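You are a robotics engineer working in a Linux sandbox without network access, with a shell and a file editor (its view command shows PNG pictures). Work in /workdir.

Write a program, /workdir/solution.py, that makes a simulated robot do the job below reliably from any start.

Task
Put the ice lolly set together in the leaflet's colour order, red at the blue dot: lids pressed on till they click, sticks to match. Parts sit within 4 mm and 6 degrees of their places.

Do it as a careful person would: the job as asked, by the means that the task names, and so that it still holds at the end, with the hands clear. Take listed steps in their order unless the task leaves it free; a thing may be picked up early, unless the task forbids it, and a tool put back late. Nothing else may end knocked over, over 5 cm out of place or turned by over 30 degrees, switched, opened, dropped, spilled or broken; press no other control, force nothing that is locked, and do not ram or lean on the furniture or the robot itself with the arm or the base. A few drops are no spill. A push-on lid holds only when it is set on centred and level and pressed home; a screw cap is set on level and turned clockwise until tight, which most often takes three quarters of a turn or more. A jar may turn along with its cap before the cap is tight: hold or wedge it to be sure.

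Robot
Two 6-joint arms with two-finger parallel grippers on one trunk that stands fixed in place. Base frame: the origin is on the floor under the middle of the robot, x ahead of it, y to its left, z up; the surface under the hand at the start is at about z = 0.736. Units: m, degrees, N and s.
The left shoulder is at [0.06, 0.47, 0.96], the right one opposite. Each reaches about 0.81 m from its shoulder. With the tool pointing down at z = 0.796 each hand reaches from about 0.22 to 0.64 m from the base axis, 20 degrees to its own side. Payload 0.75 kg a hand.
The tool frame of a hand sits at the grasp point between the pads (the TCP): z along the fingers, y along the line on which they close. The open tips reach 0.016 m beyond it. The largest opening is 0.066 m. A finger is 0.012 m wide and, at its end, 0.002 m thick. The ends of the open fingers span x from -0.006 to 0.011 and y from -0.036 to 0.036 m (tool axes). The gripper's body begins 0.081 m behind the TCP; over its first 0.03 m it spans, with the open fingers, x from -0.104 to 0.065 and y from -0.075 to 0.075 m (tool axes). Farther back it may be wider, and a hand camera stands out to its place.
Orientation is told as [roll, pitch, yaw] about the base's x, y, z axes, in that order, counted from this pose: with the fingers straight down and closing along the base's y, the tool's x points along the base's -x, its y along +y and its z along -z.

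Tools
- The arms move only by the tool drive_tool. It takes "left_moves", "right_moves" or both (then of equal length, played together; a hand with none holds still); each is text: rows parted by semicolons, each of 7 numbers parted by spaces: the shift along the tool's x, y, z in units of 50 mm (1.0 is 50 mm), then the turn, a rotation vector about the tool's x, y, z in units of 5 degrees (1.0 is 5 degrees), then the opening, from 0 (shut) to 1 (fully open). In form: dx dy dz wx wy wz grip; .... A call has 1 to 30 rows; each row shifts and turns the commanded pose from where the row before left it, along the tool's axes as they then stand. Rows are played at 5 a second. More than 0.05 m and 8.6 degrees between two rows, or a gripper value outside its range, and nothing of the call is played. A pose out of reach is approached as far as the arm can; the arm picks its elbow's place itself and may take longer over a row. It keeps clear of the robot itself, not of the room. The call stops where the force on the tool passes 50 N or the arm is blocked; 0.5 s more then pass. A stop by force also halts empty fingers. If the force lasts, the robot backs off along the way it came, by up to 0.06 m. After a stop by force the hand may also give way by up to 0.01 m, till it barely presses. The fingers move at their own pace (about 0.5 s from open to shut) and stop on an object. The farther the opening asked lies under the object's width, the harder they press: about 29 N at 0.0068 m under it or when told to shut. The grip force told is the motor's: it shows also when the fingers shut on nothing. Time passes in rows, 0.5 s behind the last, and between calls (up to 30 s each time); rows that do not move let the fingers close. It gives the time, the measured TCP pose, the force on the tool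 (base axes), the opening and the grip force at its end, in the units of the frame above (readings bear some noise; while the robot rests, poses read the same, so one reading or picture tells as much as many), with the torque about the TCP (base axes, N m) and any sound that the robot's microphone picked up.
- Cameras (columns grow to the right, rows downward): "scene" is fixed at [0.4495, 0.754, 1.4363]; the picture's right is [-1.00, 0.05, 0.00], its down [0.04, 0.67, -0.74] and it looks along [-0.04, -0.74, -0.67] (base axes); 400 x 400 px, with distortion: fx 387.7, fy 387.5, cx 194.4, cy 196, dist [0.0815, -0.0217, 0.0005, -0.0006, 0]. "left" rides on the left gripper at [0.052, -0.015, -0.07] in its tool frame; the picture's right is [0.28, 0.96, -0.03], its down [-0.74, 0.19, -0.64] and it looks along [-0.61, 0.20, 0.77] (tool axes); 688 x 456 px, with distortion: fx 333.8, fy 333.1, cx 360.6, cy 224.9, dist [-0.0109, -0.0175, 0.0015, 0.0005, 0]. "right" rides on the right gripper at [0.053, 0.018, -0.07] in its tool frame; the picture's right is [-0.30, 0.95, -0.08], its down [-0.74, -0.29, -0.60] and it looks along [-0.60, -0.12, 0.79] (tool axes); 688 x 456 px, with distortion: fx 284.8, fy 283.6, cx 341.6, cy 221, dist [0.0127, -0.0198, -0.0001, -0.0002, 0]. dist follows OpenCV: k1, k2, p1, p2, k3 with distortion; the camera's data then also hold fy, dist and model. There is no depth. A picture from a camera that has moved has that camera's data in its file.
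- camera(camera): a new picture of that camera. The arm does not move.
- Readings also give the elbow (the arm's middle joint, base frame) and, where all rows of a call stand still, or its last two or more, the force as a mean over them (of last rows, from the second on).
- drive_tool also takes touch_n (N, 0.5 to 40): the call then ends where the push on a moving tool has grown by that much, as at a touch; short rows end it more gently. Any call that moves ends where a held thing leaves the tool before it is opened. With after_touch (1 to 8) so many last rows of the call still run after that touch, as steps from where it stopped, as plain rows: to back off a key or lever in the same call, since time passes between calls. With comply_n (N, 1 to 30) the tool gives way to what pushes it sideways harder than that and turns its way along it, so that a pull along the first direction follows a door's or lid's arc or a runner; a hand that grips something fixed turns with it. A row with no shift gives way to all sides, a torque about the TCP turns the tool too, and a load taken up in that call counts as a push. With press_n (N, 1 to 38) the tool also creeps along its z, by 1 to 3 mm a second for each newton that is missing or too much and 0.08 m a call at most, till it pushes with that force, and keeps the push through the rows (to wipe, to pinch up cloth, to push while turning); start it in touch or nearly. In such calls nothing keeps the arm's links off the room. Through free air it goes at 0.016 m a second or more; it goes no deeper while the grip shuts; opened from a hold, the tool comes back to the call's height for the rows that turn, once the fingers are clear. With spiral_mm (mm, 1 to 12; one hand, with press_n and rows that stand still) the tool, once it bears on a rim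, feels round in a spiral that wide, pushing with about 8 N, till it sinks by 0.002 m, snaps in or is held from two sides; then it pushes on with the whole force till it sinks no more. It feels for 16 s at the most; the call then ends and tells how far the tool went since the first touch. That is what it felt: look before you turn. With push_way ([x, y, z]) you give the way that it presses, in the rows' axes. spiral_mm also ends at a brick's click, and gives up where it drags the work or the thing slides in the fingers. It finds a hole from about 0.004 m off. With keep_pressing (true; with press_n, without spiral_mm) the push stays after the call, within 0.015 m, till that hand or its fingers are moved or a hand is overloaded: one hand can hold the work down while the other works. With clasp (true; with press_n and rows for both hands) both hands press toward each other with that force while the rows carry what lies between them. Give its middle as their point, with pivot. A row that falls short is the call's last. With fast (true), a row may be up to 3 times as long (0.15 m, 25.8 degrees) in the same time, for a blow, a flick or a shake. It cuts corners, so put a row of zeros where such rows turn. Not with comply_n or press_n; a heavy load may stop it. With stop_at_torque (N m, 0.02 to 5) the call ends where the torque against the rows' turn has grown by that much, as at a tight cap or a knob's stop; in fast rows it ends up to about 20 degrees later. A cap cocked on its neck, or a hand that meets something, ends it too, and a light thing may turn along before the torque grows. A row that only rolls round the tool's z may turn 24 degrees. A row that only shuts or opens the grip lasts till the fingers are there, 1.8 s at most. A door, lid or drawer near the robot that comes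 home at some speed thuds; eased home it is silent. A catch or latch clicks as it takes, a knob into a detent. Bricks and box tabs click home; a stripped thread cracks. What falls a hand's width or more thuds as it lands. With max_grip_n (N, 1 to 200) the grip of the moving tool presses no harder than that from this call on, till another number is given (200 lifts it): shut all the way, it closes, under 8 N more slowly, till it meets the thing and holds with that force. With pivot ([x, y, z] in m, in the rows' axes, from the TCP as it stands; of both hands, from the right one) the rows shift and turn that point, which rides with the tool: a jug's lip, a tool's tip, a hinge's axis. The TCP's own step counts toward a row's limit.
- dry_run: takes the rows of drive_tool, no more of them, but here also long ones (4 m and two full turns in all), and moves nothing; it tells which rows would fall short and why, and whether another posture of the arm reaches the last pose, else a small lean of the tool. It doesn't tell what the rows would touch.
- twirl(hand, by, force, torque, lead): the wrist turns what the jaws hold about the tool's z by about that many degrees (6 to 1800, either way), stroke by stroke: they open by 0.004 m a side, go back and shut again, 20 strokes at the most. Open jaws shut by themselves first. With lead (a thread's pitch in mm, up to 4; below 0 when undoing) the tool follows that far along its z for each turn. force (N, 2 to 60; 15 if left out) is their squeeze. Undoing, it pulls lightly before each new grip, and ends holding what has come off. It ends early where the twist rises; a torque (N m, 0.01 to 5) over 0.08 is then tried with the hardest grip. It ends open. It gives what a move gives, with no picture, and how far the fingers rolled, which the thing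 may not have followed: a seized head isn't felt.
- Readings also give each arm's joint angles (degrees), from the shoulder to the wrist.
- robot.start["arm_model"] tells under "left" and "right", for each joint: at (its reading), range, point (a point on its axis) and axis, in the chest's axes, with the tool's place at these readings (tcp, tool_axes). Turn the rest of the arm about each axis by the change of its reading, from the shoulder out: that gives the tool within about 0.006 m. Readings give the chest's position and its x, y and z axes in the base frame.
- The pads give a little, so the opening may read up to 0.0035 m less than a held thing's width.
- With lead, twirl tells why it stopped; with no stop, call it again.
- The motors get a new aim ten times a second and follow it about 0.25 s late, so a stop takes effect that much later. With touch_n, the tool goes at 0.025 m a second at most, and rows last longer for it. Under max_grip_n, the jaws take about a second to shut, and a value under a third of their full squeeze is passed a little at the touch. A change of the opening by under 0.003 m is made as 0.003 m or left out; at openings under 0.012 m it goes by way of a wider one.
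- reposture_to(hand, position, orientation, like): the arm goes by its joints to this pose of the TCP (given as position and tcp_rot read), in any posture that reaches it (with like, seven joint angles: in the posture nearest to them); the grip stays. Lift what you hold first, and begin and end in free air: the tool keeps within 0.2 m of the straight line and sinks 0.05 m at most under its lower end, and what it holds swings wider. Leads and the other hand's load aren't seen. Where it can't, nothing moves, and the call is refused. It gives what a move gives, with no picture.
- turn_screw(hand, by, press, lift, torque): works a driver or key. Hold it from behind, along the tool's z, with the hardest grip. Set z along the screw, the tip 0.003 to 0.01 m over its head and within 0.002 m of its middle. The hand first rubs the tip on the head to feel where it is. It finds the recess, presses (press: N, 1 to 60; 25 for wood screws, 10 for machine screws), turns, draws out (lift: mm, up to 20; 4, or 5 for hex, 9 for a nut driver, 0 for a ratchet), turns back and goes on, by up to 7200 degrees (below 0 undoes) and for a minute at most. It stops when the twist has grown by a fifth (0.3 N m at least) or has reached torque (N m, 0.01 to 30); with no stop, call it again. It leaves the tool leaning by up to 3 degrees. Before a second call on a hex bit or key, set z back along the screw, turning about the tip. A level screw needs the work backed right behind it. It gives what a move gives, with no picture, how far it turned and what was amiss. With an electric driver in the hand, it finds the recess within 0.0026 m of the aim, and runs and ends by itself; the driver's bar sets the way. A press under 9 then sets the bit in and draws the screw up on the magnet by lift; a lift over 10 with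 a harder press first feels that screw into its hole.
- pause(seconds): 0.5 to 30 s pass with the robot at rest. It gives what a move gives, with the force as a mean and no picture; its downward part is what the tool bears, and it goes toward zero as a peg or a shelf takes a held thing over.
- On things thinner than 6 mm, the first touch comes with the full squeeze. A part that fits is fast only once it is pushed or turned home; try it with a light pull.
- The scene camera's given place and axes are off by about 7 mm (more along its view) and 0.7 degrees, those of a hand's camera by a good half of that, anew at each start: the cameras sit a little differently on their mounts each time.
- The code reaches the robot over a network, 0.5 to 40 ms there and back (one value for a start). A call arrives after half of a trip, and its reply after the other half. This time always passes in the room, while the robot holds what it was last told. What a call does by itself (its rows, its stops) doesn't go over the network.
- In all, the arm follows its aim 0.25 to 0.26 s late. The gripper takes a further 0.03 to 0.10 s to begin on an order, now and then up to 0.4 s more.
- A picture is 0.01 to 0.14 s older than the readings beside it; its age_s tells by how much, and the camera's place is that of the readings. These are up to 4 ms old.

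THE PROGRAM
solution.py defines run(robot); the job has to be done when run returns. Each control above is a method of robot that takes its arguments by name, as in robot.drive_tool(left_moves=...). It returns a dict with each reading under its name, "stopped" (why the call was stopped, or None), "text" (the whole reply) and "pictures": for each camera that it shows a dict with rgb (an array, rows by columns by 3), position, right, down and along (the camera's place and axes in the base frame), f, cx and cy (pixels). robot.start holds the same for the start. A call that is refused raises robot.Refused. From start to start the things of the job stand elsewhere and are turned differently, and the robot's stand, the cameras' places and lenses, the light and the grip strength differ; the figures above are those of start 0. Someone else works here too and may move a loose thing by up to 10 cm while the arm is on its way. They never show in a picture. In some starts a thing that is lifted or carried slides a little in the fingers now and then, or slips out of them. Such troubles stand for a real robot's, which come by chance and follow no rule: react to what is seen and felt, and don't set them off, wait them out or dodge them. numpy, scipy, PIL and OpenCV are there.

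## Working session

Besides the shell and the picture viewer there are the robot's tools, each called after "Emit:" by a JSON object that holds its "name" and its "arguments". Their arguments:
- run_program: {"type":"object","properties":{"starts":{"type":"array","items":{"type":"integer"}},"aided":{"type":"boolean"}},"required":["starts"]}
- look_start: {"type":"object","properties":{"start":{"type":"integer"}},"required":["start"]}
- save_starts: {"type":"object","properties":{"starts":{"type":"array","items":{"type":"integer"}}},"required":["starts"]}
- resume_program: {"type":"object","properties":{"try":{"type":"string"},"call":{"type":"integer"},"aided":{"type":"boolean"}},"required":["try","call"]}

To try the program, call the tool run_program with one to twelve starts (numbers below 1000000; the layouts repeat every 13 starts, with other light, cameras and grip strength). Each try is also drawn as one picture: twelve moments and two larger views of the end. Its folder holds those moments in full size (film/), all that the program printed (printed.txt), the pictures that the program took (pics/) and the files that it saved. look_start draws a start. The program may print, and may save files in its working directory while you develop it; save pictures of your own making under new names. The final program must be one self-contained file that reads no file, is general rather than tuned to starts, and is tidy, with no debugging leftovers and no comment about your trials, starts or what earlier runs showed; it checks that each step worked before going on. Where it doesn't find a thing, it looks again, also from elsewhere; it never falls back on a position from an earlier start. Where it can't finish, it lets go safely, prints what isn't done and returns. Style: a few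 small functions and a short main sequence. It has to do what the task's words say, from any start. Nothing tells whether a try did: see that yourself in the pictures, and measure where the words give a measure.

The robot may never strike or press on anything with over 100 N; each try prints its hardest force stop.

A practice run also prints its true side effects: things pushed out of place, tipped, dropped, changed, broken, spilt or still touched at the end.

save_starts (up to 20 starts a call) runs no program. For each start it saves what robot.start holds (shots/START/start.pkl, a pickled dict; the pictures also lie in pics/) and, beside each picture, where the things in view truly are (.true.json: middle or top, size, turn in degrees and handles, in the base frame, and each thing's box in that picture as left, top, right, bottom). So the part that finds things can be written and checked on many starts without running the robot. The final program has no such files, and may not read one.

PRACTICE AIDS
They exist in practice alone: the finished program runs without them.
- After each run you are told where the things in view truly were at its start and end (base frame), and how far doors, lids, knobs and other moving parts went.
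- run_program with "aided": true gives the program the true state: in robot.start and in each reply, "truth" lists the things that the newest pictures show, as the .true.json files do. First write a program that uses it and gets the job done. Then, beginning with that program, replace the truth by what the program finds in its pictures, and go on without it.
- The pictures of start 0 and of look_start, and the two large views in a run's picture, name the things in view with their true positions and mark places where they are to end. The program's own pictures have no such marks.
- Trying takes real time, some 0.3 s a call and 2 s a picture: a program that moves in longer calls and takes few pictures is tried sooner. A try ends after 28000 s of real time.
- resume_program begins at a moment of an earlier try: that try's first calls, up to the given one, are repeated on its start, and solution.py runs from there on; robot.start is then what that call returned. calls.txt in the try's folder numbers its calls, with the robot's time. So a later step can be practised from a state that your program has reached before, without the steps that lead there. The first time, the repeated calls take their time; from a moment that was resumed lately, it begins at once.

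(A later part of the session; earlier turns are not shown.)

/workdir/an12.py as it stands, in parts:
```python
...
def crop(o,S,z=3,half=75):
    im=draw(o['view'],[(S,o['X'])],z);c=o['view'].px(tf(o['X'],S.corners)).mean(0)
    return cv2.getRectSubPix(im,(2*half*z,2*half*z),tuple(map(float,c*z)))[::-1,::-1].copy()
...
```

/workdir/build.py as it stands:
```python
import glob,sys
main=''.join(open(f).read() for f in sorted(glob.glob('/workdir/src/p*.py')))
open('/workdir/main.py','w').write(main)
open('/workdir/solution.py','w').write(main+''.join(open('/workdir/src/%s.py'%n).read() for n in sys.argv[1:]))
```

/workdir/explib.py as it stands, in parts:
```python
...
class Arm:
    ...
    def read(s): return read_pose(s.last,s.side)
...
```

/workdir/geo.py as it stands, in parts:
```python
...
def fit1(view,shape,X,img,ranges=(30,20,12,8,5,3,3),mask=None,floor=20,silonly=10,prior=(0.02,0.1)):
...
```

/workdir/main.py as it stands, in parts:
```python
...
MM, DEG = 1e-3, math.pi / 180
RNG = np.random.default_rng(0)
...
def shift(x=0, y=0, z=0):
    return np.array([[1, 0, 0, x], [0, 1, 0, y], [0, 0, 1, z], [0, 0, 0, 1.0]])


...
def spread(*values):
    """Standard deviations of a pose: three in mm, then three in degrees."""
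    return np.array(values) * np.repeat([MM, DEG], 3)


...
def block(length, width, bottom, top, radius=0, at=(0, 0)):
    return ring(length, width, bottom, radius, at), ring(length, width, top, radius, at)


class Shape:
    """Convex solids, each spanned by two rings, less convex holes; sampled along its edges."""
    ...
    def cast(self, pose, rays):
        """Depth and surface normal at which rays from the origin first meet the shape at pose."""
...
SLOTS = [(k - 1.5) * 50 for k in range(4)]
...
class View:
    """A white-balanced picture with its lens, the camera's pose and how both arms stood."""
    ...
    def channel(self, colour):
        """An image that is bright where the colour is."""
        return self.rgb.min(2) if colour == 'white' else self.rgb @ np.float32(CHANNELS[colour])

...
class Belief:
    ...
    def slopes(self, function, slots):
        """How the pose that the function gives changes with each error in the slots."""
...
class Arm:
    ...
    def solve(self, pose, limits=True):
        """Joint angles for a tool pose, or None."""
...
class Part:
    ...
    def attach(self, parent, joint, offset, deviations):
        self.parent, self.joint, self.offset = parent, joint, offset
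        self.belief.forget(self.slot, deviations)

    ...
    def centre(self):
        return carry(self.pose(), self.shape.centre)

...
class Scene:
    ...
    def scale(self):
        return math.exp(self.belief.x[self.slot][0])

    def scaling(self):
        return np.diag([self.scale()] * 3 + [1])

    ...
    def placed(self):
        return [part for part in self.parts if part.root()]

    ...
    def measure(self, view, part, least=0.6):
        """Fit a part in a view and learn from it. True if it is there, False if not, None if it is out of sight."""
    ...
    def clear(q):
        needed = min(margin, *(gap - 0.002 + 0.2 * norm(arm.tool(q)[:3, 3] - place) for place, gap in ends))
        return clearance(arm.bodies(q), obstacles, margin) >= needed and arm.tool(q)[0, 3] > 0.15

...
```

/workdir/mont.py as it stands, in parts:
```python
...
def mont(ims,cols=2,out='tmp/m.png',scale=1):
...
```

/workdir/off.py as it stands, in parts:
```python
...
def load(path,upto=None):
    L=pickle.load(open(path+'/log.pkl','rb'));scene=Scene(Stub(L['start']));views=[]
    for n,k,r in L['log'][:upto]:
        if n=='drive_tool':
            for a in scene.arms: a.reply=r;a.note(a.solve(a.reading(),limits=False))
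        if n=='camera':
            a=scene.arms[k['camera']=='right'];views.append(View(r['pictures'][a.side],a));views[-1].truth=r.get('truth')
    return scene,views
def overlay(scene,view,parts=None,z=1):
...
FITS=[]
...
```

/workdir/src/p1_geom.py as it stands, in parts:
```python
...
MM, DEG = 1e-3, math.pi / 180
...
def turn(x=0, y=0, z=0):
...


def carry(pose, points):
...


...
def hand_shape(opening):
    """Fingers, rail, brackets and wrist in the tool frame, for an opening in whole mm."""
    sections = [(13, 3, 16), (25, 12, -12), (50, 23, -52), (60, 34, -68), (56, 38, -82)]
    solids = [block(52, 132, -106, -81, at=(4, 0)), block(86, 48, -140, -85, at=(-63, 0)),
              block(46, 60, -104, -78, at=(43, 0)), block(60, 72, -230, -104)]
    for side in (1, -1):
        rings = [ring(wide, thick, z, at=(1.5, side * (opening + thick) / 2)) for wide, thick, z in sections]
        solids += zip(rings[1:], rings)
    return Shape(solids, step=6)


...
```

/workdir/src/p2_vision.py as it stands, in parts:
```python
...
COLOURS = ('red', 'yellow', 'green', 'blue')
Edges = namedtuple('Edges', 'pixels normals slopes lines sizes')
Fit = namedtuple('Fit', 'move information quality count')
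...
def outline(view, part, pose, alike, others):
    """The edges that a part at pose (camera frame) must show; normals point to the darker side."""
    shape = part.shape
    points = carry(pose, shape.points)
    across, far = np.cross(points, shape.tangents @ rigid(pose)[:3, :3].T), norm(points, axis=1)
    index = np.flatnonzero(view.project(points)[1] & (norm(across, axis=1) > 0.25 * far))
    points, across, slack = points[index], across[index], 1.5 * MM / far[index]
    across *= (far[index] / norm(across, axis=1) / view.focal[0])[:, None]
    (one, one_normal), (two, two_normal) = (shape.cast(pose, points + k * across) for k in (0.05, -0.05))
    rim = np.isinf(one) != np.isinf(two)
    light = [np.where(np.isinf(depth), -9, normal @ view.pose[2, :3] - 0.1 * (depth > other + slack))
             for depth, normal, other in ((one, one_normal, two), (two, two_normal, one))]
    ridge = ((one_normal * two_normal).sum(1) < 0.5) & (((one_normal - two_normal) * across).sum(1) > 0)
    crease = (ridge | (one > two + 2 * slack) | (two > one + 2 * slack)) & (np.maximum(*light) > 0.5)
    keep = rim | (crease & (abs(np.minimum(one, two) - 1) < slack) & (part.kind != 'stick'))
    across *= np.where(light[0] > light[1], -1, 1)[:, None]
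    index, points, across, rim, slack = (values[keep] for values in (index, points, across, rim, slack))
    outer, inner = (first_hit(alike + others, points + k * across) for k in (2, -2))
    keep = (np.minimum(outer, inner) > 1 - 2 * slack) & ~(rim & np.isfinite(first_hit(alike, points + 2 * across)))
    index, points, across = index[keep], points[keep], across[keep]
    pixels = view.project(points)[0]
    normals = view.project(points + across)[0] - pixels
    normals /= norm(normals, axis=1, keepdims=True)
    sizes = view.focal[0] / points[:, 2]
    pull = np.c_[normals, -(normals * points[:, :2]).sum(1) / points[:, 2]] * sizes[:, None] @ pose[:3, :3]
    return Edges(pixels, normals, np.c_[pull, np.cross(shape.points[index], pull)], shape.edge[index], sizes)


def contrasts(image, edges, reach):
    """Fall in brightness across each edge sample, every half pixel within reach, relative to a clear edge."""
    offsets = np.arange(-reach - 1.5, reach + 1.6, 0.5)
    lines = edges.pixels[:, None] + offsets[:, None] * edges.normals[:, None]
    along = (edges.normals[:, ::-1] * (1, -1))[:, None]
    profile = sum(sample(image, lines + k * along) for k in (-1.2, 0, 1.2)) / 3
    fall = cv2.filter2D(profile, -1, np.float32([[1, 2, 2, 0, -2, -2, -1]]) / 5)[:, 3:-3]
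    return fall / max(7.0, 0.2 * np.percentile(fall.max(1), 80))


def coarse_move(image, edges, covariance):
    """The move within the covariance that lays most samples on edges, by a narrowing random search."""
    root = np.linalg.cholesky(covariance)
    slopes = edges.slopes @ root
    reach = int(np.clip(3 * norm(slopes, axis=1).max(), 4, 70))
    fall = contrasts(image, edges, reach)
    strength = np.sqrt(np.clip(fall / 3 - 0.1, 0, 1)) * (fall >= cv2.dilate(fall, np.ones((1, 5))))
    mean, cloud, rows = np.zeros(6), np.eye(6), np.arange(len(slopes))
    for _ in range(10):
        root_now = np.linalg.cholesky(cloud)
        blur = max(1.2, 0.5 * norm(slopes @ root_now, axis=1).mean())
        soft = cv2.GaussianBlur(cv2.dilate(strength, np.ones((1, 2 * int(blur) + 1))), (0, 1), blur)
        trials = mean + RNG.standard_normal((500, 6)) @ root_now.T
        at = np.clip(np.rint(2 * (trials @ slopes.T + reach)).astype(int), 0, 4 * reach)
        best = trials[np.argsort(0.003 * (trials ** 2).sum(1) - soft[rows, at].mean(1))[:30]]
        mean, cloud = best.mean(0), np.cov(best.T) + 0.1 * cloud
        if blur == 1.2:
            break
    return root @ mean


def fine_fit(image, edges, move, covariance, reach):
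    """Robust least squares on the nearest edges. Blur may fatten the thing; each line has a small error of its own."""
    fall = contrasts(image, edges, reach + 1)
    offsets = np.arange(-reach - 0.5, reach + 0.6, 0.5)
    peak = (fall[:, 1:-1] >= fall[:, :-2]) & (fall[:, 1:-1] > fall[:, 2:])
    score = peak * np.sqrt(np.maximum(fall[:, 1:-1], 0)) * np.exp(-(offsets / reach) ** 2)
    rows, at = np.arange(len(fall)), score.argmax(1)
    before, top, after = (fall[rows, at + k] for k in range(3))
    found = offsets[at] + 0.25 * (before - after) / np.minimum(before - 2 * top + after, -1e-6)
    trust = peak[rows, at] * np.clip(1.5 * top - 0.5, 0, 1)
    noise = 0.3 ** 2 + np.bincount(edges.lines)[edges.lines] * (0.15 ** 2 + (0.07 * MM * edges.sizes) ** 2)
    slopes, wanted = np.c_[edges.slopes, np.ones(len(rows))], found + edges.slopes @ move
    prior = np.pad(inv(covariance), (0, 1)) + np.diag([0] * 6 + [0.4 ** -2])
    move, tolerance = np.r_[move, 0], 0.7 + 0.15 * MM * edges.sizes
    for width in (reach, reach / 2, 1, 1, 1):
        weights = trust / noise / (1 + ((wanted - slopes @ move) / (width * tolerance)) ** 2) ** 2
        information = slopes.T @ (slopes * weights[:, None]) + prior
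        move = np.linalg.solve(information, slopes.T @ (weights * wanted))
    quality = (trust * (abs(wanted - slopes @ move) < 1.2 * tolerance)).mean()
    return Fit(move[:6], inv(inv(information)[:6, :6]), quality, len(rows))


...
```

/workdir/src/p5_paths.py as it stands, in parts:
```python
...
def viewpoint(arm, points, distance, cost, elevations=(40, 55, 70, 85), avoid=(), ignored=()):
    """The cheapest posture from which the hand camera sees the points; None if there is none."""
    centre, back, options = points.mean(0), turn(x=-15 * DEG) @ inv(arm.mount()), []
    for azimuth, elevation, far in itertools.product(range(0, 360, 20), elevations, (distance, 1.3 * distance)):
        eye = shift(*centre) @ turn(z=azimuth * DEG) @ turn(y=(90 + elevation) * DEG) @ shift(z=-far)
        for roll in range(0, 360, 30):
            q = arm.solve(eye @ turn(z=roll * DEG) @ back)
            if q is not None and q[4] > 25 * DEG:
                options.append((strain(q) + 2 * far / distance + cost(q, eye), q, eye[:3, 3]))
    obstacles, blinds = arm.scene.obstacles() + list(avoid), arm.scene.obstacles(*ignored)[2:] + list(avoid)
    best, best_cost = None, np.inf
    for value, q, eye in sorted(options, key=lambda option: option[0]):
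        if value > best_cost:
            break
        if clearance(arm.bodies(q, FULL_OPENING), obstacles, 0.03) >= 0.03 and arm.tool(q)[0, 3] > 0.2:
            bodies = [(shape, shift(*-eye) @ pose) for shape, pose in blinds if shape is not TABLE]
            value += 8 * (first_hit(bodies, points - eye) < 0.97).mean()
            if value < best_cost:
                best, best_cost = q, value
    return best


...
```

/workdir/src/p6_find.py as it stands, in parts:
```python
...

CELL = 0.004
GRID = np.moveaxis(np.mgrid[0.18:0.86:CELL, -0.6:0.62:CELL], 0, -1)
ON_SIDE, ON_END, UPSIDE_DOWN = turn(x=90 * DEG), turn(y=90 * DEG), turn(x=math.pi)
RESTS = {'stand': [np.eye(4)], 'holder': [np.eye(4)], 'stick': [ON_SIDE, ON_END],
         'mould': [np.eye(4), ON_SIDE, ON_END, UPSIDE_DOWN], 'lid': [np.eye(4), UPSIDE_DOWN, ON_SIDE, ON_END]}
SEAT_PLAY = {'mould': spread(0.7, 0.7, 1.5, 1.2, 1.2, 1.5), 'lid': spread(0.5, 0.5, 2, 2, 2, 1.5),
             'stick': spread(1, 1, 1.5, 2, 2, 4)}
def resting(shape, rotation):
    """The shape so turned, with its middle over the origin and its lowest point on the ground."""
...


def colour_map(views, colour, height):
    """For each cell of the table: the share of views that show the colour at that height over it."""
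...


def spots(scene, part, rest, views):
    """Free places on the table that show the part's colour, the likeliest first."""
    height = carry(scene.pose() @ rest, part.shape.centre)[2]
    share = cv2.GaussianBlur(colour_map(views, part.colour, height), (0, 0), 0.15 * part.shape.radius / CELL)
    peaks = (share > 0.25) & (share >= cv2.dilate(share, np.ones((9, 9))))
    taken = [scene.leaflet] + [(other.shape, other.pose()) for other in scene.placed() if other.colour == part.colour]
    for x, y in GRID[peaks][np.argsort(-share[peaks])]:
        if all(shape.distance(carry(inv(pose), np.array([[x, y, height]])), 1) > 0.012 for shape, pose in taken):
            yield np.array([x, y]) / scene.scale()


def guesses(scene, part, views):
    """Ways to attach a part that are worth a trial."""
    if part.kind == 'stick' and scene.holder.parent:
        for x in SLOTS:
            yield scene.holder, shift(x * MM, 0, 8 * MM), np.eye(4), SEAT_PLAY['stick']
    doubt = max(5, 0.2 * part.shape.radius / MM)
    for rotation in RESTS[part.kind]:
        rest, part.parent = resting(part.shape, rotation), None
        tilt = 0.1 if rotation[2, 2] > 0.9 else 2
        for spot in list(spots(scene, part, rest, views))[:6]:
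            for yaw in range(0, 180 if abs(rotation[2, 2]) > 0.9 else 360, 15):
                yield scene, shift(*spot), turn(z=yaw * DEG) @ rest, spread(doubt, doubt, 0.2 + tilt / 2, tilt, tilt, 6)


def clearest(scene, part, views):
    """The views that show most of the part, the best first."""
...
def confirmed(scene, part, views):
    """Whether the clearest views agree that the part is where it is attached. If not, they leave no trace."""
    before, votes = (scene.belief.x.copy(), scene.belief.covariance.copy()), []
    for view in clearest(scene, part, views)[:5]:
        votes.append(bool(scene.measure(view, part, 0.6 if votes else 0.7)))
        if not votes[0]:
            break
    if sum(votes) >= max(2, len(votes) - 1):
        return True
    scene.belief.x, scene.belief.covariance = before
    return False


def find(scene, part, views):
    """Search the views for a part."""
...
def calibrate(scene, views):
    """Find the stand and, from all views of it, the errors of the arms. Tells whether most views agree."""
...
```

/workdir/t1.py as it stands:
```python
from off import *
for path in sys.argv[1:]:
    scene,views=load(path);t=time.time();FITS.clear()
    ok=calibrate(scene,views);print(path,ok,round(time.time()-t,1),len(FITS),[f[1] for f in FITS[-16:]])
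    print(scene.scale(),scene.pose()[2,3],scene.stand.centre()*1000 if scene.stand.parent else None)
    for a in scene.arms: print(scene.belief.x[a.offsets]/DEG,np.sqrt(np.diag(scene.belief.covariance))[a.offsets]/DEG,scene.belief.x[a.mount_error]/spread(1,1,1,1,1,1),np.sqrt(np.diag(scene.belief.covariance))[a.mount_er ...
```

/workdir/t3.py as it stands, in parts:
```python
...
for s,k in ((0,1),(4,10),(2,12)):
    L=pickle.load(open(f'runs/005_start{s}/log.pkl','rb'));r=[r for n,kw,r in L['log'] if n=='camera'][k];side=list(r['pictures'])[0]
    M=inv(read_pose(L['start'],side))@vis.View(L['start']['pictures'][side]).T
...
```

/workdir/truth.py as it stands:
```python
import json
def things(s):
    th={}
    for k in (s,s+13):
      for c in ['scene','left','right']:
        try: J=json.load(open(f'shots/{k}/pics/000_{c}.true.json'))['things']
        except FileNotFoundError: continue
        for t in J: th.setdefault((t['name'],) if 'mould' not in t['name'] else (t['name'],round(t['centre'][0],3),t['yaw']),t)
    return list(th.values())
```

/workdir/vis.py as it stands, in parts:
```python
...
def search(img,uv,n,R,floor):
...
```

View /workdir/tmp/m.png

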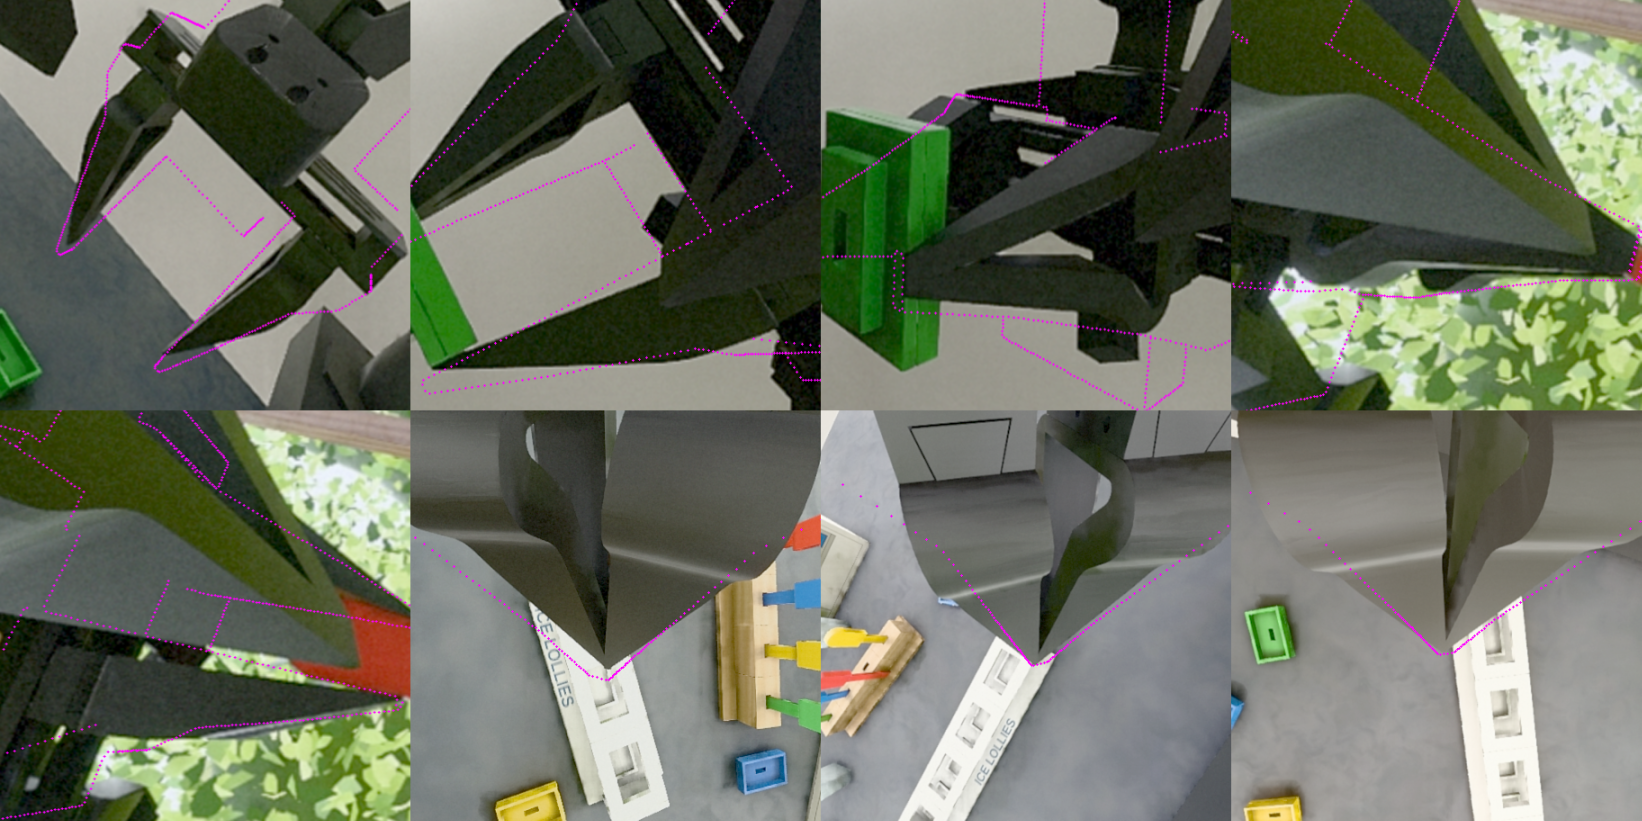

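```bash
cd /workdir && python3 - <<'E'
def sub(f,a,b):
    s=open(f).read();assert a in s,(f,a);open(f,'w').write(s.replace(a,b))
sub('src/p1_geom.py',"sections = [(13, 3, 16), (25, 12, -12), (50, 23, -52), (60, 34, -68), (56, 38, -82)]","sections = [(13, 2.5, 16), (50, 24, -41), (62, 28, -66), (56, 40, -82)]")
sub('src/p1_geom.py',"at=(1.5, side","at=(2, side")
sub('src/p2_vision.py',"'pixels normals slopes lines sizes'","'pixels normals slopes lines sizes rim'")
sub('src/p2_vision.py',"index, points, across = index[keep], points[keep], across[keep]","index, points, across, rim = (values[keep] for values in (index, points, across, rim))")
sub('src/p2_vision.py',"shape.edge[index], sizes)","shape.edge[index], sizes, rim)")
sub('src/p2_vision.py',"quality = (trust * (abs(wanted - slopes @ move) < 1.2 * tolerance)).mean()","quality = np.average(trust * (abs(wanted - slopes @ move) < 1.2 * tolerance), weights=0.4 + 0.6 * edges.rim)")
sub('src/p5_paths.py',"turn(x=-15 * DEG)","turn(x=-20 * DEG)")
s=open('src/p6_find.py').read()
a=s.index('def spots(');b=s.index('def guesses(')
s=s[:a]+'''def spots(scene, part, rest, views):
    """Free places on the table that show the part's colour, the likeliest first."""
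    height, size = carry(scene.pose() @ rest, part.shape.centre)[2], np.ptp(carry(rest, part.shape.corners)[:, :2], axis=0)
    share = colour_map(views, part.colour, height)
    taken = [scene.leaflet] + [(other.shape, other.pose()) for other in scene.placed() if other.colour == part.colour]
    for shape, pose in taken:
        cv2.fillConvexPoly(share, cv2.convexHull(np.int32((carry(pose, shape.corners)[:, :2] - GRID[0, 0]) / CELL)[:, ::-1]), 0)
    soft = cv2.GaussianBlur(share, (0, 0), 0.15 * norm(size) / CELL)
    peaks = (soft > 0.15) & (soft >= cv2.dilate(soft, np.ones((7, 7))))
    ranked = []
    for spot in GRID[peaks]:
        away = norm(GRID - spot, axis=2) / norm(size)
        ranked.append((share[(away > 0.55) & (away < 0.8)].mean() - share[away < 0.25].mean(), *spot / scene.scale()))
    return [spot for contrast, *spot in sorted(ranked)[:6] if contrast < -0.08]


'''+s[b:]
s=s.replace("list(spots(scene, part, rest, views))[:6]","spots(scene, part, rest, views)")
open('src/p6_find.py','w').write(s)
E
cat > sub.py <<'E'
def sub(f,a,b):
    f='/workdir/src/'+f if '/' not in f else f
    s=open(f).read();assert s.count(a)==1,(f,s.count(a),a);open(f,'w').write(s.replace(a,b))
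def between(f,a,b,new):
    f='/workdir/src/'+f;s=open(f).read();i=s.index(a);j=s.index(b,i+1) if b else len(s);open(f,'w').write(s[:i]+new+s[j:])
E
python3 t1.py runs/005_start{0,2,4}
```

```text
runs/005_start0 False 3.7 48 [(0.15, 7, 724), (0.26, 5, 763), (0.18, 2, 777), (0.16, 8, 786), (0.17, 2, 768), (0.12, 5, 790), (0.02, 5, 768), (0.01, 7, 659), (0.08, 8, 431), (0.19, 3, 367), (0.19, 7, 374), (0.14, 6, 360), (0.03, 5, 582), (0.04, 15, 680), (0.06, 6, 714), (0.16, 3, 760)]
1.0 0.738 None
[0. 0. 0. 0. 0. 0.] [1.2 0.7 0.7 2.5 1.2 3. ] [0. 0. 0. 0. 0. 0.] [2.5  2.5  2.5  0.45 0.45 0.45]
[0. 0. 0. 0. 0. 0.] [1.2 0.7 0.7 2.5 1.2 3. ] [0. 0. 0. 0. 0. 0.] [2.5  2.5  2.5  0.45 0.45 0.45]
runs/005_start2 True 1.3 27 [(0.82, 0, 352), (0.78, 1, 179), (0.89, 0, 325), (0.77, 1, 172), (0.79, 2, 264), (0.87, 1, 354), (0.87, 2, 229), (0.81, 0, 576), (0.86, 0, 549), (0.7, 0, 472), (0.82, 0, 354), (0.81, 0, 295), (0.78, 1, 179), (0.89, 1, 328), (0.8, 2, 264), (0.86, 1, 358)]
1.069303539982666 0.7439476037355541 [397.29  49.34 768.65]
[-1.08  0.12  0.11  2.93 -0.46 -0.29] [0.2  0.37 0.53 0.15 0.36 0.56] [ 1.89  2.24  3.33 -0.23  0.11 -0.01] [0.8  1.21 1.77 0.16 0.3  0.35]
[-0.41 -0.27  0.42  1.25 -0.25  1.14] [0.18 0.27 0.27 0.15 0.21 0.5 ] [-1.11  0.1   1.01  0.36  0.03  0.08] [0.67 0.77 1.47 0.12 0.26 0.36]
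runs/005_start4 False 3.6 51 [(0.1, 5, 298), (0.01, 3, 136), (0.02, 2, 157), (0.04, 2, 327), (0.05, 11, 253), (0.02, 2, 447), (0.02, 2, 431), (0.01, 10, 418), (0.12, 6, 169), (0.53, 6, 98), (0.21, 0, 217), (0.02, 11, 577), (0.01, 10, 470), (0.09, 11, 48), (0.03, 9, 46), (0.09, 12, 202)]
1.0 0.738 None
[0. 0. 0. 0. 0. 0.] [1.2 0.7 0.7 2.5 1.2 3. ] [0. 0. 0. 0. 0. 0.] [2.5  2.5  2.5  0.45 0.45 0.45]
[0. 0. 0. 0. 0. 0.] [1.2 0.7 0.7 2.5 1.2 3. ] [0. 0. 0. 0. 0. 0.] [2.5  2.5  2.5  0.45 0.45 0.45]
```

```bash
cd /workdir && python3 - <<'E'
from sub import *
between('p6_find.py','def spots(','def clearest(','''def spots(scene, part, rest, views):
    """Places and yaws at which the part's footprint stands out in its colour, the likeliest first."""
    share = colour_map(views, part.colour, carry(scene.pose() @ rest, part.shape.centre)[2])
    for shape, pose in [scene.leaflet] + [(p.shape, p.pose()) for p in scene.placed() if p.colour == part.colour]:
        cells = np.int32((carry(pose, shape.corners)[:, :2] - GRID[0, 0]) / CELL)
        cv2.fillConvexPoly(share, cv2.convexHull(cells[:, ::-1]), 0)
    half = np.ptp(carry(rest, part.shape.corners)[:, :2], axis=0) / 2
    yaws, cells, scores = np.arange(0, 180, 15) * DEG, np.moveaxis(np.mgrid[-50:51, -50:51], 0, -1) * CELL, []
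    for yaw in yaws:
        outside = (abs(cells @ turn(z=yaw)[:2, :2]) - half).max(2)
        core, rim = outside < 0.001, (outside > 0.006) & (outside < 0.03)
        scores.append(cv2.filter2D(share, -1, core / core.sum() - rim / rim.sum()))
    best = np.max(scores, axis=0)
    peaks = np.argwhere((best > 0.15) & (best >= cv2.dilate(best, np.ones((11, 11)))))
    return [(GRID[i, j] / scene.scale(), yaws[k]) for i, j in sorted(peaks, key=lambda at: -best[tuple(at)])[:5]
            for k in np.argsort([-score[i, j] for score in scores])]


def guesses(scene, part, views):
    """Ways to attach a part that are worth a trial."""
    if part.kind == 'stick' and scene.holder.parent:
        for x in SLOTS:
            yield scene.holder, shift(x * MM, 0, 8 * MM), np.eye(4), SEAT_PLAY['stick']
    doubt = max(5, 0.1 * part.shape.radius / MM)
    for rotation in RESTS[part.kind]:
        rest, part.parent = resting(part.shape, rotation), None
        lying = abs(rotation[2, 2]) < 0.5
        tilt = 2 if lying else 0.1
        for (spot, yaw), flip in itertools.product(spots(scene, part, rest, views), (0, math.pi)[:1 + lying]):
            yield scene, shift(*spot), turn(z=yaw + flip) @ rest, spread(doubt, doubt, 0.2 + tilt / 2, tilt, tilt, 7)


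''')
E
python3 t1.py runs/005_start{0,2,4}
```

```text
runs/005_start0 False 2.3 24 [(0.04, 7, 348), (0.05, 4, 545), (0.05, 8, 406), (0.04, 1, 478), (0.39, 4, 590), (0.3, 5, 618), (0.22, 6, 628), (0.16, 9, 629), (0.25, 5, 734), (0.19, 3, 741), (0.23, 5, 758), (0.19, 6, 765), (0.24, 2, 788), (0.21, 5, 781), (0.18, 3, 782), (0.17, 3, 777)]
1.0 0.738 None
[0. 0. 0. 0. 0. 0.] [1.2 0.7 0.7 2.5 1.2 3. ] [0. 0. 0. 0. 0. 0.] [2.5  2.5  2.5  0.45 0.45 0.45]
[0. 0. 0. 0. 0. 0.] [1.2 0.7 0.7 2.5 1.2 3. ] [0. 0. 0. 0. 0. 0.] [2.5  2.5  2.5  0.45 0.45 0.45]
runs/005_start2 True 1.1 25 [(0.82, 0, 351), (0.78, 1, 180), (0.89, 0, 325), (0.78, 2, 263), (0.87, 2, 352), (0.8, 2, 169), (0.87, 2, 230), (0.81, 0, 576), (0.86, 0, 549), (0.69, 0, 471), (0.82, 0, 354), (0.8, 0, 298), (0.78, 1, 179), (0.89, 1, 329), (0.79, 2, 264), (0.87, 1, 358)]
1.069599084473117 0.7437496585755923 [397.23  49.5  768.47]
[-1.1   0.05  0.19  2.92 -0.47 -0.33] [0.2  0.37 0.53 0.15 0.36 0.56] [ 1.92  2.05  3.72 -0.24  0.11 -0.01] [0.8  1.21 1.77 0.16 0.3  0.35]
[-0.39 -0.24  0.4   1.23 -0.25  1.15] [0.18 0.27 0.27 0.15 0.21 0.5 ] [-1.09  0.1   0.97  0.35  0.03  0.07] [0.67 0.77 1.47 0.12 0.26 0.36]
runs/005_start4 True 1.4 33 [(0.95, 3, 361), (0.84, 5, 341), (0.92, 0, 609), (0.8, 0, 605), (0.9, 0, 689), (0.71, 0, 617), (0.93, 0, 448), (0.93, 2, 383), (0.87, 3, 465), (0.76, 2, 408), (0.92, 0, 356), (0.88, 1, 363), (0.9, 0, 444), (0.89, 1, 448), (0.95, 2, 363), (0.85, 5, 339)]
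0.9908604313344518 0.7323910414793053 [375.74  65.57 755.28]
[-0.54  0.15  0.18  1.51  0.18 -1.72] [0.11 0.19 0.23 0.12 0.16 0.46] [ 0.72 -0.99  0.16 -0.19  0.11 -0.01] [0.63 0.59 1.01 0.09 0.25 0.37]
[ 0.42 -0.02 -0.05 -0.95  0.73 -1.35] [0.11 0.19 0.2  0.11 0.15 0.46] [-1.47 -1.14 -0.09 -0.11  0.06  0.08] [0.59 0.54 1.2  0.1  0.29 0.34]
```

```bash
cd /workdir && cat > t2.py <<'E'
from off import *
scene,views=load(sys.argv[1])
st=scene.stand;ims=[]
x,P=scene.belief.x.copy(),scene.belief.covariance.copy()
for g in itertools.islice(guesses(scene,st,views),0,25,12):
    scene.belief.x,scene.belief.covariance=x.copy(),P.copy()
    st.attach(*g);print(st.centre(),yaw(st));x1,P1=scene.belief.x.copy(),scene.belief.covariance.copy()
    for v in clearest(scene,st,views)[:2]:
        scene.belief.x,scene.belief.covariance=x1.copy(),P1.copy();v.pose=None
        scene.measure(v,st,0);print(FITS[-1]);ims.append(overlay(scene,v))
ims=ims[:5]+[cv2.cvtColor(cv2.resize((colour_map(views,'white',.765)*255).astype(np.uint8),None,fx=2,fy=2),cv2.COLOR_GRAY2BGR)[::-1,::-1]]
mont(ims,3,scale=.75)
E
python3 t2.py runs/005_start0
```

```text
[0.36 0.06 0.76] 105.00000000000001
('white stand', (0.32, 2, 707))
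('white stand', (0.82, 6, 543))
[0.4  0.62 0.76] 90.0
('white stand', (0.43, 1, 625))
('white stand', None)
[0.86 0.54 0.76] 0.0
```

View /workdir/tmp/m.png

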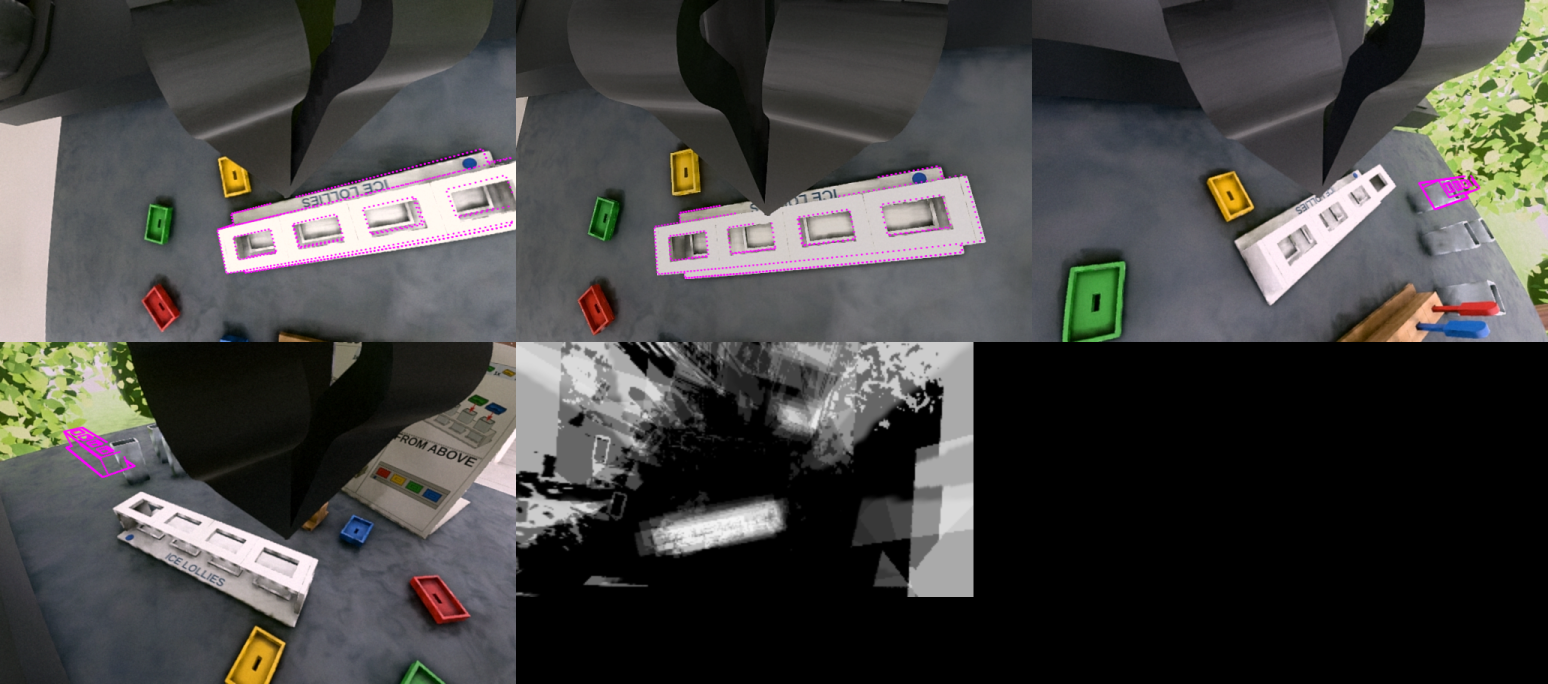

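```bash
cd /workdir && python3 - <<'E'
from sub import *
sub('p6_find.py','CELL = 0.004\nGRID = np.moveaxis(np.mgrid[0.18:0.86:CELL, -0.6:0.62:CELL], 0, -1)','CELL = 0.0025\nGRID = np.moveaxis(np.mgrid[0.17:0.85:CELL, -0.56:0.65:CELL], 0, -1)')
between('p6_find.py','def spots(','def guesses(','''def top_face(scene, shape, rest):
    """The height of a resting shape, and a filter that answers to its top as seen from above."""
    top, span = carry(rest, shape.corners)[:, 2].max(), int(shape.radius / CELL) + 10
    cells = np.moveaxis(np.mgrid[-span:span + 1, -span:span + 1], 0, -1) * CELL
    rays = np.c_[cells.reshape(-1, 2), np.full((2 * span + 1) ** 2, -10)]
    face = (shape.cast(shift(z=-10) @ scene.scaling() @ shift(z=-top) @ rest, rays)[0] < 1.0008).reshape(cells.shape[:2])
    near, far = (cv2.dilate(np.uint8(face), np.ones((size, size))) for size in (3, 13))
    return top, np.float32(face / face.sum() - (far - near) / (far - near).sum())


def spots(scene, part, rest, views):
    """Places and yaws at which the part's top stands out in its colour, the likeliest first."""
    top, face = top_face(scene, part.shape, rest)
    share = colour_map(views, part.colour, carry(scene.pose(), np.array([0, 0, top - 0.001]))[2])
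    taken = np.zeros(share.shape, np.uint8)
    for shape, pose in [scene.leaflet] + [(p.shape, p.pose()) for p in scene.placed() if p.colour == part.colour]:
        cells = np.int32((carry(pose, shape.corners)[:, :2] - GRID[0, 0]) / CELL)
        cv2.fillConvexPoly(taken, cv2.convexHull(cells[:, ::-1]), 1)
    yaws, middle = np.arange(0, 180, 15), (len(face) // 2,) * 2
    scores = np.array([cv2.filter2D(share, -1, cv2.warpAffine(face, cv2.getRotationMatrix2D(middle, int(yaw), 1), face.shape))
                       for yaw in yaws])
    best = scores.max(0) * (1 - taken)
    peaks = sorted(np.argwhere((best > 0.12) & (best >= cv2.dilate(best, np.ones((15, 15))))), key=lambda at: -best[tuple(at)])
    return [(GRID[i, j] / scene.scale(), yaw * DEG) for i, j in peaks[:6] for yaw in yaws[np.argsort(-scores[:, i, j])[:3]]]


''')
sub('p6_find.py','''        if not votes[0]:
            break
    if sum(votes) >= max(2, len(votes) - 1):''','''        if votes.count(False) > 1:
            break
    if votes.count(True) >= 2 and votes.count(False) <= 1:''')
sub('p6_find.py',"0.6 if votes else 0.7","0.6 if any(votes) else 0.7")
E
cat > t4.py <<'E'
from off import *
for path in sys.argv[1:]:
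    scene,views=load(path);t=time.time();FITS.clear();th=[x for v in views for x in v.truth or []]
    ok=calibrate(scene,views);print(path,ok,round(time.time()-t,1),len(FITS),round(scene.scale(),3),round(scene.pose()[2,3],4))
    scene.leaflet=(Shape([block(100,1000,0,300)],step=20),shift(.78,0,.74))
    for p in scene.parts[1:]:
        t=time.time();FITS.clear();ok=find(scene,p,views)
        if ok:
            c=p.centre();x=min([x for x in th if p.kind in x['name'].split()[-1]],key=lambda x:norm(c-x['centre']))
            print('  ',p,round(time.time()-t,1),len(FITS),[f[1] and f[1][0] for f in FITS[-5:]],x['name'][:6],((c-x['centre'])*1000).round(),round((yaw(p)-x['yaw']+90)%180-90))
        else: print('  ',p,'NOT FOUND',round(time.time()-t,1),sorted([f[1][0] for f in FITS if f[1]])[-6:])
    pickle.dump((scene,views),open('tmp/scene%s.pkl'%path.split('start')[-1],'wb'))
E
python3 t4.py runs/005_start{0,2,4}
```

```text
runs/005_start0 False 2.4 36 1.0 0.738
   wood holder NOT FOUND 0.6 [0.34, 0.36, 0.38, 0.44, 0.49, 0.52]
   white mould NOT FOUND 7.8 [0.7, 0.73, 0.75, 0.78, 0.79, 0.87]
   white mould NOT FOUND 7.0 [0.6, 0.62, 0.64, 0.69, 0.71, 0.78]
   white mould NOT FOUND 6.8 [0.65, 0.66, 0.7, 0.72, 0.79, 0.89]
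   white mould NOT FOUND 6.5 [0.7, 0.75, 0.78, 0.79, 0.82, 0.83]
   red lid 0.4 5 [0.95, 0.87, 0.96, 0.93, 0.94] red dr [  0. -11.  -4.] -2
   yellow lid 0.4 5 [0.81, 0.8, 0.71, 1.0, 0.97] yellow [-2. -4. -2.] -1
   green lid 0.4 5 [0.92, 0.98, 0.92, 0.82, 0.8] green  [-3. -3.  0.] 0
   blue lid 0.4 5 [0.62, 0.7, 0.9, 0.89, 0.83] blue d [-3. -3.  0.] 0
   red stick NOT FOUND 2.9 [0.38, 0.4, 0.41, 0.42, 0.43, 0.45]
   yellow stick NOT FOUND 3.3 [0.35, 0.38, 0.4, 0.41, 0.47, 0.5]
   green stick NOT FOUND 2.7 [0.09, 0.18, 0.19, 0.2, 0.21, 0.24]
   blue stick NOT FOUND 3.1 [0.16, 0.19, 0.19, 0.27, 0.31, 0.34]
runs/005_start2 True 1.2 24 1.068 0.7437
   wood holder NOT FOUND 0.8 [0.15, 0.22, 0.37, 0.42, 0.47, 0.65]
   white mould 0.5 8 [0.15, 0.85, 0.67, 0.79, 0.24] lolly  [-0.  1.  4.] -2
   white mould 0.4 5 [0.73, 0.72, 0.37, 0.89, 0.86] lolly  [7. 1. 2.] 0
   white mould NOT FOUND 6.0 [0.5, 0.59, 0.6, 0.61, 0.9, 0.9]
   white mould NOT FOUND 6.6 [0.58, 0.59, 0.63, 0.7, 0.9, 0.9]
   red lid 0.5 5 [0.7, 0.74, 0.73, 0.65, 0.72] red dr [ 3. -3.  2.] -1
   yellow lid NOT FOUND 5.9 [0.71, 0.71, 0.71, 0.76, 0.78, 0.79]
   green lid 0.5 5 [0.75, 0.76, 0.88, 0.94, 0.79] green  [1. 0. 1.] 0
   blue lid 0.5 5 [0.89, 0.94, 0.93, 0.77, 0.83] blue d [ 2. -1.  0.] 0
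   red stick NOT FOUND 3.8 [0.67, 0.76, 0.78, 0.89, 0.96, 0.98]
   yellow stick NOT FOUND 3.7 [0.24, 0.29, 0.32, 0.33, 0.35, 0.36]
   green stick 1.0 32 [0.39, 0.72, 0.72, 0.72, 0.0] green  [ 92. 121. -61.] 60
   blue stick NOT FOUND 3.7 [0.54, 0.59, 0.65, 0.7, 0.74, 0.77]
runs/005_start4 True 1.8 33 0.991 0.7324
   wood holder NOT FOUND 1.2 [0.17, 0.22, 0.29, 0.5, 0.55, 0.68]
   white mould 1.4 32 [0.97, 0.78, 0.67, 0.95, 0.55] lolly  [-2. -1.  0.] 0
   white mould 1.4 32 [0.99, 0.83, 0.78, 0.87, 0.8] lolly  [-1.  1. -0.] 0
   white mould 0.7 15 [0.75, 0.66, 0.68, 0.56, 0.61] lolly  [-2.  1. -0.] -3
   white mould NOT FOUND 7.7 [0.5, 0.5, 0.51, 0.52, 0.57, 0.59]
   red lid 0.5 5 [0.91, 0.88, 0.93, 0.9, 0.91] red dr [-1.  1.  0.] -1
   yellow lid 1.4 29 [0.36, 0.77, 0.78, 0.66, 0.83] yellow [-2. -1.  1.] 0
   green lid 0.5 4 [0.89, 0.91, 0.88, 0.77] green  [-1.  1.  0.] 0
   blue lid 0.5 5 [0.77, 0.79, 0.83, 0.66, 0.65] blue d [ 1. -2.  0.] 1
   red stick NOT FOUND 3.4 [0.17, 0.26, 0.29, 0.3, 0.32, 0.33]
   yellow stick NOT FOUND 3.8 [0.25, 0.26, 0.28, 0.34, 0.35, 0.38]
   green stick NOT FOUND 3.2 [0.34, 0.36, 0.39, 0.41, 0.43, 0.44]
   blue stick NOT FOUND 2.9 [0.07, 0.07, 0.08, 0.11, 0.22, 0.29]
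```

```bash
cd /workdir && python3 - <<'E'
from sub import *
sub('p2_vision.py',"'pixels normals slopes lines sizes rim'","'pixels normals motion lines sizes rim'")
between('p2_vision.py',"    pull = np.c_[normals","def contrasts",'''    pull = np.dstack([np.tile(np.eye(2), (len(index), 1, 1)), -points[:, :2] / points[:, 2:]]) @ pose[:3, :3]
    motion = np.dstack([pull, np.cross(shape.points[index, None], pull)]) * sizes[:, None, None]
    return Edges(pixels, normals, motion, shape.edge[index], sizes, rim)


''')
between('p2_vision.py',"def coarse_move","def fine_fit",'''def edge_distances(image, bins):
    """For each of so many directions: how far every pixel lies from an edge that darkens that way."""
    soft = cv2.GaussianBlur(image, (0, 0), 0.7)
    dx, dy = cv2.Sobel(soft, -1, 1, 0), cv2.Sobel(soft, -1, 0, 1)
    floor = max(22.0, 0.2 * np.percentile(np.hypot(dx, dy), 99))
    rows, columns = np.nonzero(cv2.Canny(np.int16(dx), np.int16(dy), 0.8 * floor, floor, L2gradient=True))
    angles, maps = np.arctan2(-dy[rows, columns], -dx[rows, columns]), np.ones((bins, *image.shape), np.uint8)
    for k, blank in enumerate(maps):
        blank[rows, columns] = np.cos(angles - 2 * math.pi * k / bins) < 0.88
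    return np.array([cv2.distanceTransform(blank, cv2.DIST_L2, 3) for blank in maps]).clip(0, 100)


def coarse_move(image, edges, move, covariance):
    """The move within the covariance that lays most samples on edges, by a narrowing random search."""
    some, root = RNG.permutation(len(edges.lines))[:100], np.linalg.cholesky(covariance)
    motion, pixels = edges.motion[some] @ root, edges.pixels[some]
    reach = min(3 * norm(motion, axis=2).max() + 5, 100)
    low, high = np.int32(np.maximum(pixels.min(0) - reach, 0)), np.int32(pixels.max(0) + reach)
    maps = edge_distances(image[low[1]:high[1], low[0]:high[0]], 12)
    bins = np.rint(np.arctan2(*edges.normals[some].T[::-1]) * 6 / math.pi).astype(int) % 12
    pixels = pixels - low - edges.motion[some] @ move
    mean, cloud, weights = np.linalg.solve(root, move), np.eye(6), 0.4 + 0.6 * edges.rim[some]
    for count in (2000, 1000) + (500,) * 8:
        scatter = np.linalg.cholesky(cloud)
        blur = max(1, 0.3 * norm(motion @ scatter, axis=(1, 2)).mean())
        trials = np.vstack([mean, mean + RNG.standard_normal((count, 6)) @ scatter.T])
        at = np.rint(pixels + np.tensordot(trials, motion, (1, 2))).astype(int).clip(0, np.array(maps.shape[:0:-1]) - 1)
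        hits = 1 / (1 + (maps[bins, at[..., 1], at[..., 0]] / blur) ** 2) @ weights / weights.sum()
        best = trials[np.argsort(0.003 * (trials ** 2).sum(1) - hits)[:25]]
        mean, cloud = best[0], np.cov(best.T) + 0.05 * cloud
        if blur == 1:
            break
    return root @ mean


''')
sub('p2_vision.py',"    slopes, wanted = np.c_[edges.slopes, np.ones(len(rows))], found + edges.slopes @ move\n","    slopes = np.c_[np.einsum('ij,ijk->ik', edges.normals, edges.motion), np.ones(len(rows))]\n    wanted = found + slopes[:, :6] @ move\n")
sub('p2_vision.py',"coarse_move(image, edges, covariance)\n    tint","coarse_move(image, edges, move, covariance)\n    tint")
E
python3 t4.py runs/005_start{0,2,4}
```

```text
runs/005_start0 True 2.0 30 1.063 0.7413
   wood holder NOT FOUND 1.1 [0.41, 0.45, 0.52, 0.64, 0.65, 0.66]
   white mould 0.8 13 [0.18, 0.63, 0.9, 0.7, 0.62] lolly  [-3. -0.  4.] 0
   white mould 2.7 50 [0.18, 0.67, 0.18, 0.79, 0.86] lolly  [-348. -744.  -25.] -58
   white mould 0.9 12 [0.27, 0.35, 0.93, 0.63, 0.94] lolly  [-4.  1.  4.] 1
   white mould 1.2 11 [0.09, 0.06, 0.04, 0.88, 0.61] lolly  [-4. -2.  5.] 0
   red lid 0.5 5 [0.94, 0.83, 0.98, 0.93, 0.76] red dr [1. 1. 4.] 0
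   yellow lid 0.5 5 [0.8, 0.79, 0.99, 0.83, 0.97] yellow [-1.  1.  4.] 0
   green lid 0.6 5 [0.92, 0.97, 0.84, 0.91, 0.79] green  [-1.  1.  3.] 0
   blue lid 0.6 5 [0.96, 0.72, 0.89, 0.71, 0.88] blue d [-1.  0.  3.] 0
   red stick NOT FOUND 6.1 [0.31, 0.32, 0.33, 0.53, 0.54, 0.61]
   yellow stick NOT FOUND 5.7 [0.39, 0.39, 0.44, 0.46, 0.5, 0.52]
   green stick NOT FOUND 4.1 [0.1, 0.15, 0.15, 0.16, 0.17, 0.34]
   blue stick NOT FOUND 4.6 [0.16, 0.18, 0.18, 0.23, 0.25, 0.26]
runs/005_start2 True 1.5 24 1.069 0.7438
   wood holder NOT FOUND 1.0 [0.28, 0.31, 0.32, 0.62, 0.67, 0.69]
   white mould 0.4 2 [0.89, 0.86] lolly  [7. 2. 2.] 0
   white mould 0.6 7 [0.57, 0.87, 0.89, 0.86, 0.73] lolly  [2. 2. 2.] -1
   white mould NOT FOUND 6.6 [0.64, 0.69, 0.73, 0.89, 0.9, 0.9]
   white mould NOT FOUND 6.3 [0.67, 0.7, 0.71, 0.74, 0.9, 0.9]
   red lid 0.4 5 [0.7, 0.73, 0.73, 0.64, 0.68] red dr [ 2. -2.  2.] -1
   yellow lid 1.3 30 [0.8, 0.38, 0.61, 0.71, 0.62] yellow [ 3. -1.  3.] 0
   green lid 0.4 5 [0.75, 0.76, 0.88, 0.94, 0.8] green  [0. 1. 1.] 1
   blue lid 0.4 5 [0.89, 0.94, 0.93, 0.77, 0.84] blue d [ 1. -0.  1.] 0
   red stick NOT FOUND 3.6 [0.69, 0.75, 0.84, 0.89, 0.96, 0.97]
   yellow stick NOT FOUND 3.9 [0.19, 0.22, 0.22, 0.33, 0.46, 0.59]
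   green stick 0.3 4 [0.73, 0.73, 0.93, 0.0] green  [ 92. 124. -61.] 60
   blue stick NOT FOUND 3.9 [0.54, 0.54, 0.54, 0.56, 0.58, 0.7]
runs/005_start4 True 1.5 33 0.991 0.7324
   wood holder NOT FOUND 1.1 [0.26, 0.48, 0.51, 0.55, 0.66, 0.67]
   white mould 1.3 35 [0.97, 0.79, 0.66, 0.95, 0.55] lolly  [-2. -0.  0.] 0
   white mould 1.4 35 [0.99, 0.83, 0.87, 0.79, 0.79] lolly  [-1.  1. -0.] 0
   white mould NOT FOUND 7.0 [0.76, 0.76, 0.79, 0.87, 0.87, 0.87]
   white mould NOT FOUND 6.7 [0.76, 0.76, 0.78, 0.87, 0.87, 0.87]
   red lid 0.4 5 [0.91, 0.88, 0.93, 0.9, 0.91] red dr [-0.  1.  0.] -1
   yellow lid 1.3 32 [0.53, 0.78, 0.79, 0.66, 0.82] yellow [-2. -1.  1.] 0
   green lid 0.4 4 [0.89, 0.91, 0.87, 0.77] green  [-0.  1.  0.] 0
   blue lid 0.4 5 [0.76, 0.8, 0.83, 0.67, 0.65] blue d [ 1. -2.  0.] 1
   red stick NOT FOUND 3.1 [0.28, 0.28, 0.31, 0.31, 0.35, 0.36]
   yellow stick NOT FOUND 3.8 [0.23, 0.24, 0.26, 0.27, 0.28, 0.36]
   green stick NOT FOUND 3.5 [0.3, 0.33, 0.33, 0.42, 0.44, 0.44]
   blue stick NOT FOUND 3.1 [0.06, 0.08, 0.09, 0.15, 0.16, 0.18]
```

```bash
cd /workdir && cat > t5.py <<'E'
from off import *
import geo,vis
G=dict(L=200,W=60,B=8,TL=200,TW=26,H=38,Z0=0.0)
def holder(g,counts=None): return vis.Shape([block(g['L'],g['W'],g['Z0'],g['B']),block(g['TL'],g['TW'],g['B'],g['H'])],[],3,counts)
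obs=[];Sh=holder(G)
for s in (0,2,4):
    scene,views=pickle.load(open(f'tmp/scene{s}.pkl','rb'));L=pickle.load(open(f'runs/005_start{s}/log.pkl','rb'))
    pics=[list(r['pictures'].values())[0] for n,k,r in L['log'] if n=='camera']
    t=[t for t in things(s) if 'holder' in t['name']][0];h=scene.holder
    h.attach(scene,shift(*np.array(t['centre'][:2])/scene.scale()),turn(z=t['yaw']*DEG),spread(5,5,1,1,1,2))
    for v in clearest(scene,h,views)[:5]:
        w=vis.View(pics[views.index(v)]);img=v.channel('wood')
        X,f=geo.fit1(w,Sh,inv(v.pose)@h.pose(),img,ranges=(10,6,4,3),floor=10,prior=(0.004,0.02),silonly=5,mask=v.open_sky<.5)
        obs.append(dict(view=w,img=img,mask=v.open_sky<.5,X=X))
g=geo.calibrate(holder,G,[k for k in G if k not in('L','H')],obs,rounds=(6,5,4,3,2,2),floor=8)
Sh=holder(g)
import an12
mont([an12.crop(obs[i],Sh,2,120) for i in (0,1,5,6,10,11)],3)
E
python3 t5.py
```

```text
6 {'W': 61.99, 'B': 4.56, 'TL': 197.2, 'TW': 27.54, 'Z0': 4.03} mad 0.32
5 {'W': 61.87, 'B': 4.13, 'TL': 196.57, 'TW': 27.71, 'Z0': 4.09} mad 0.19
4 {'W': 61.8, 'B': 4.16, 'TL': 196.38, 'TW': 27.85, 'Z0': 4.16} mad 0.19
3 {'W': 61.64, 'B': 4.12, 'TL': 196.19, 'TW': 27.81, 'Z0': 4.12} mad 0.17
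2 {'W': 61.48, 'B': 4.09, 'TL': 195.98, 'TW': 27.78, 'Z0': 4.09} mad 0.16
2 {'W': 61.48, 'B': 4.08, 'TL': 195.99, 'TW': 27.82, 'Z0': 4.08} mad 0.16
```

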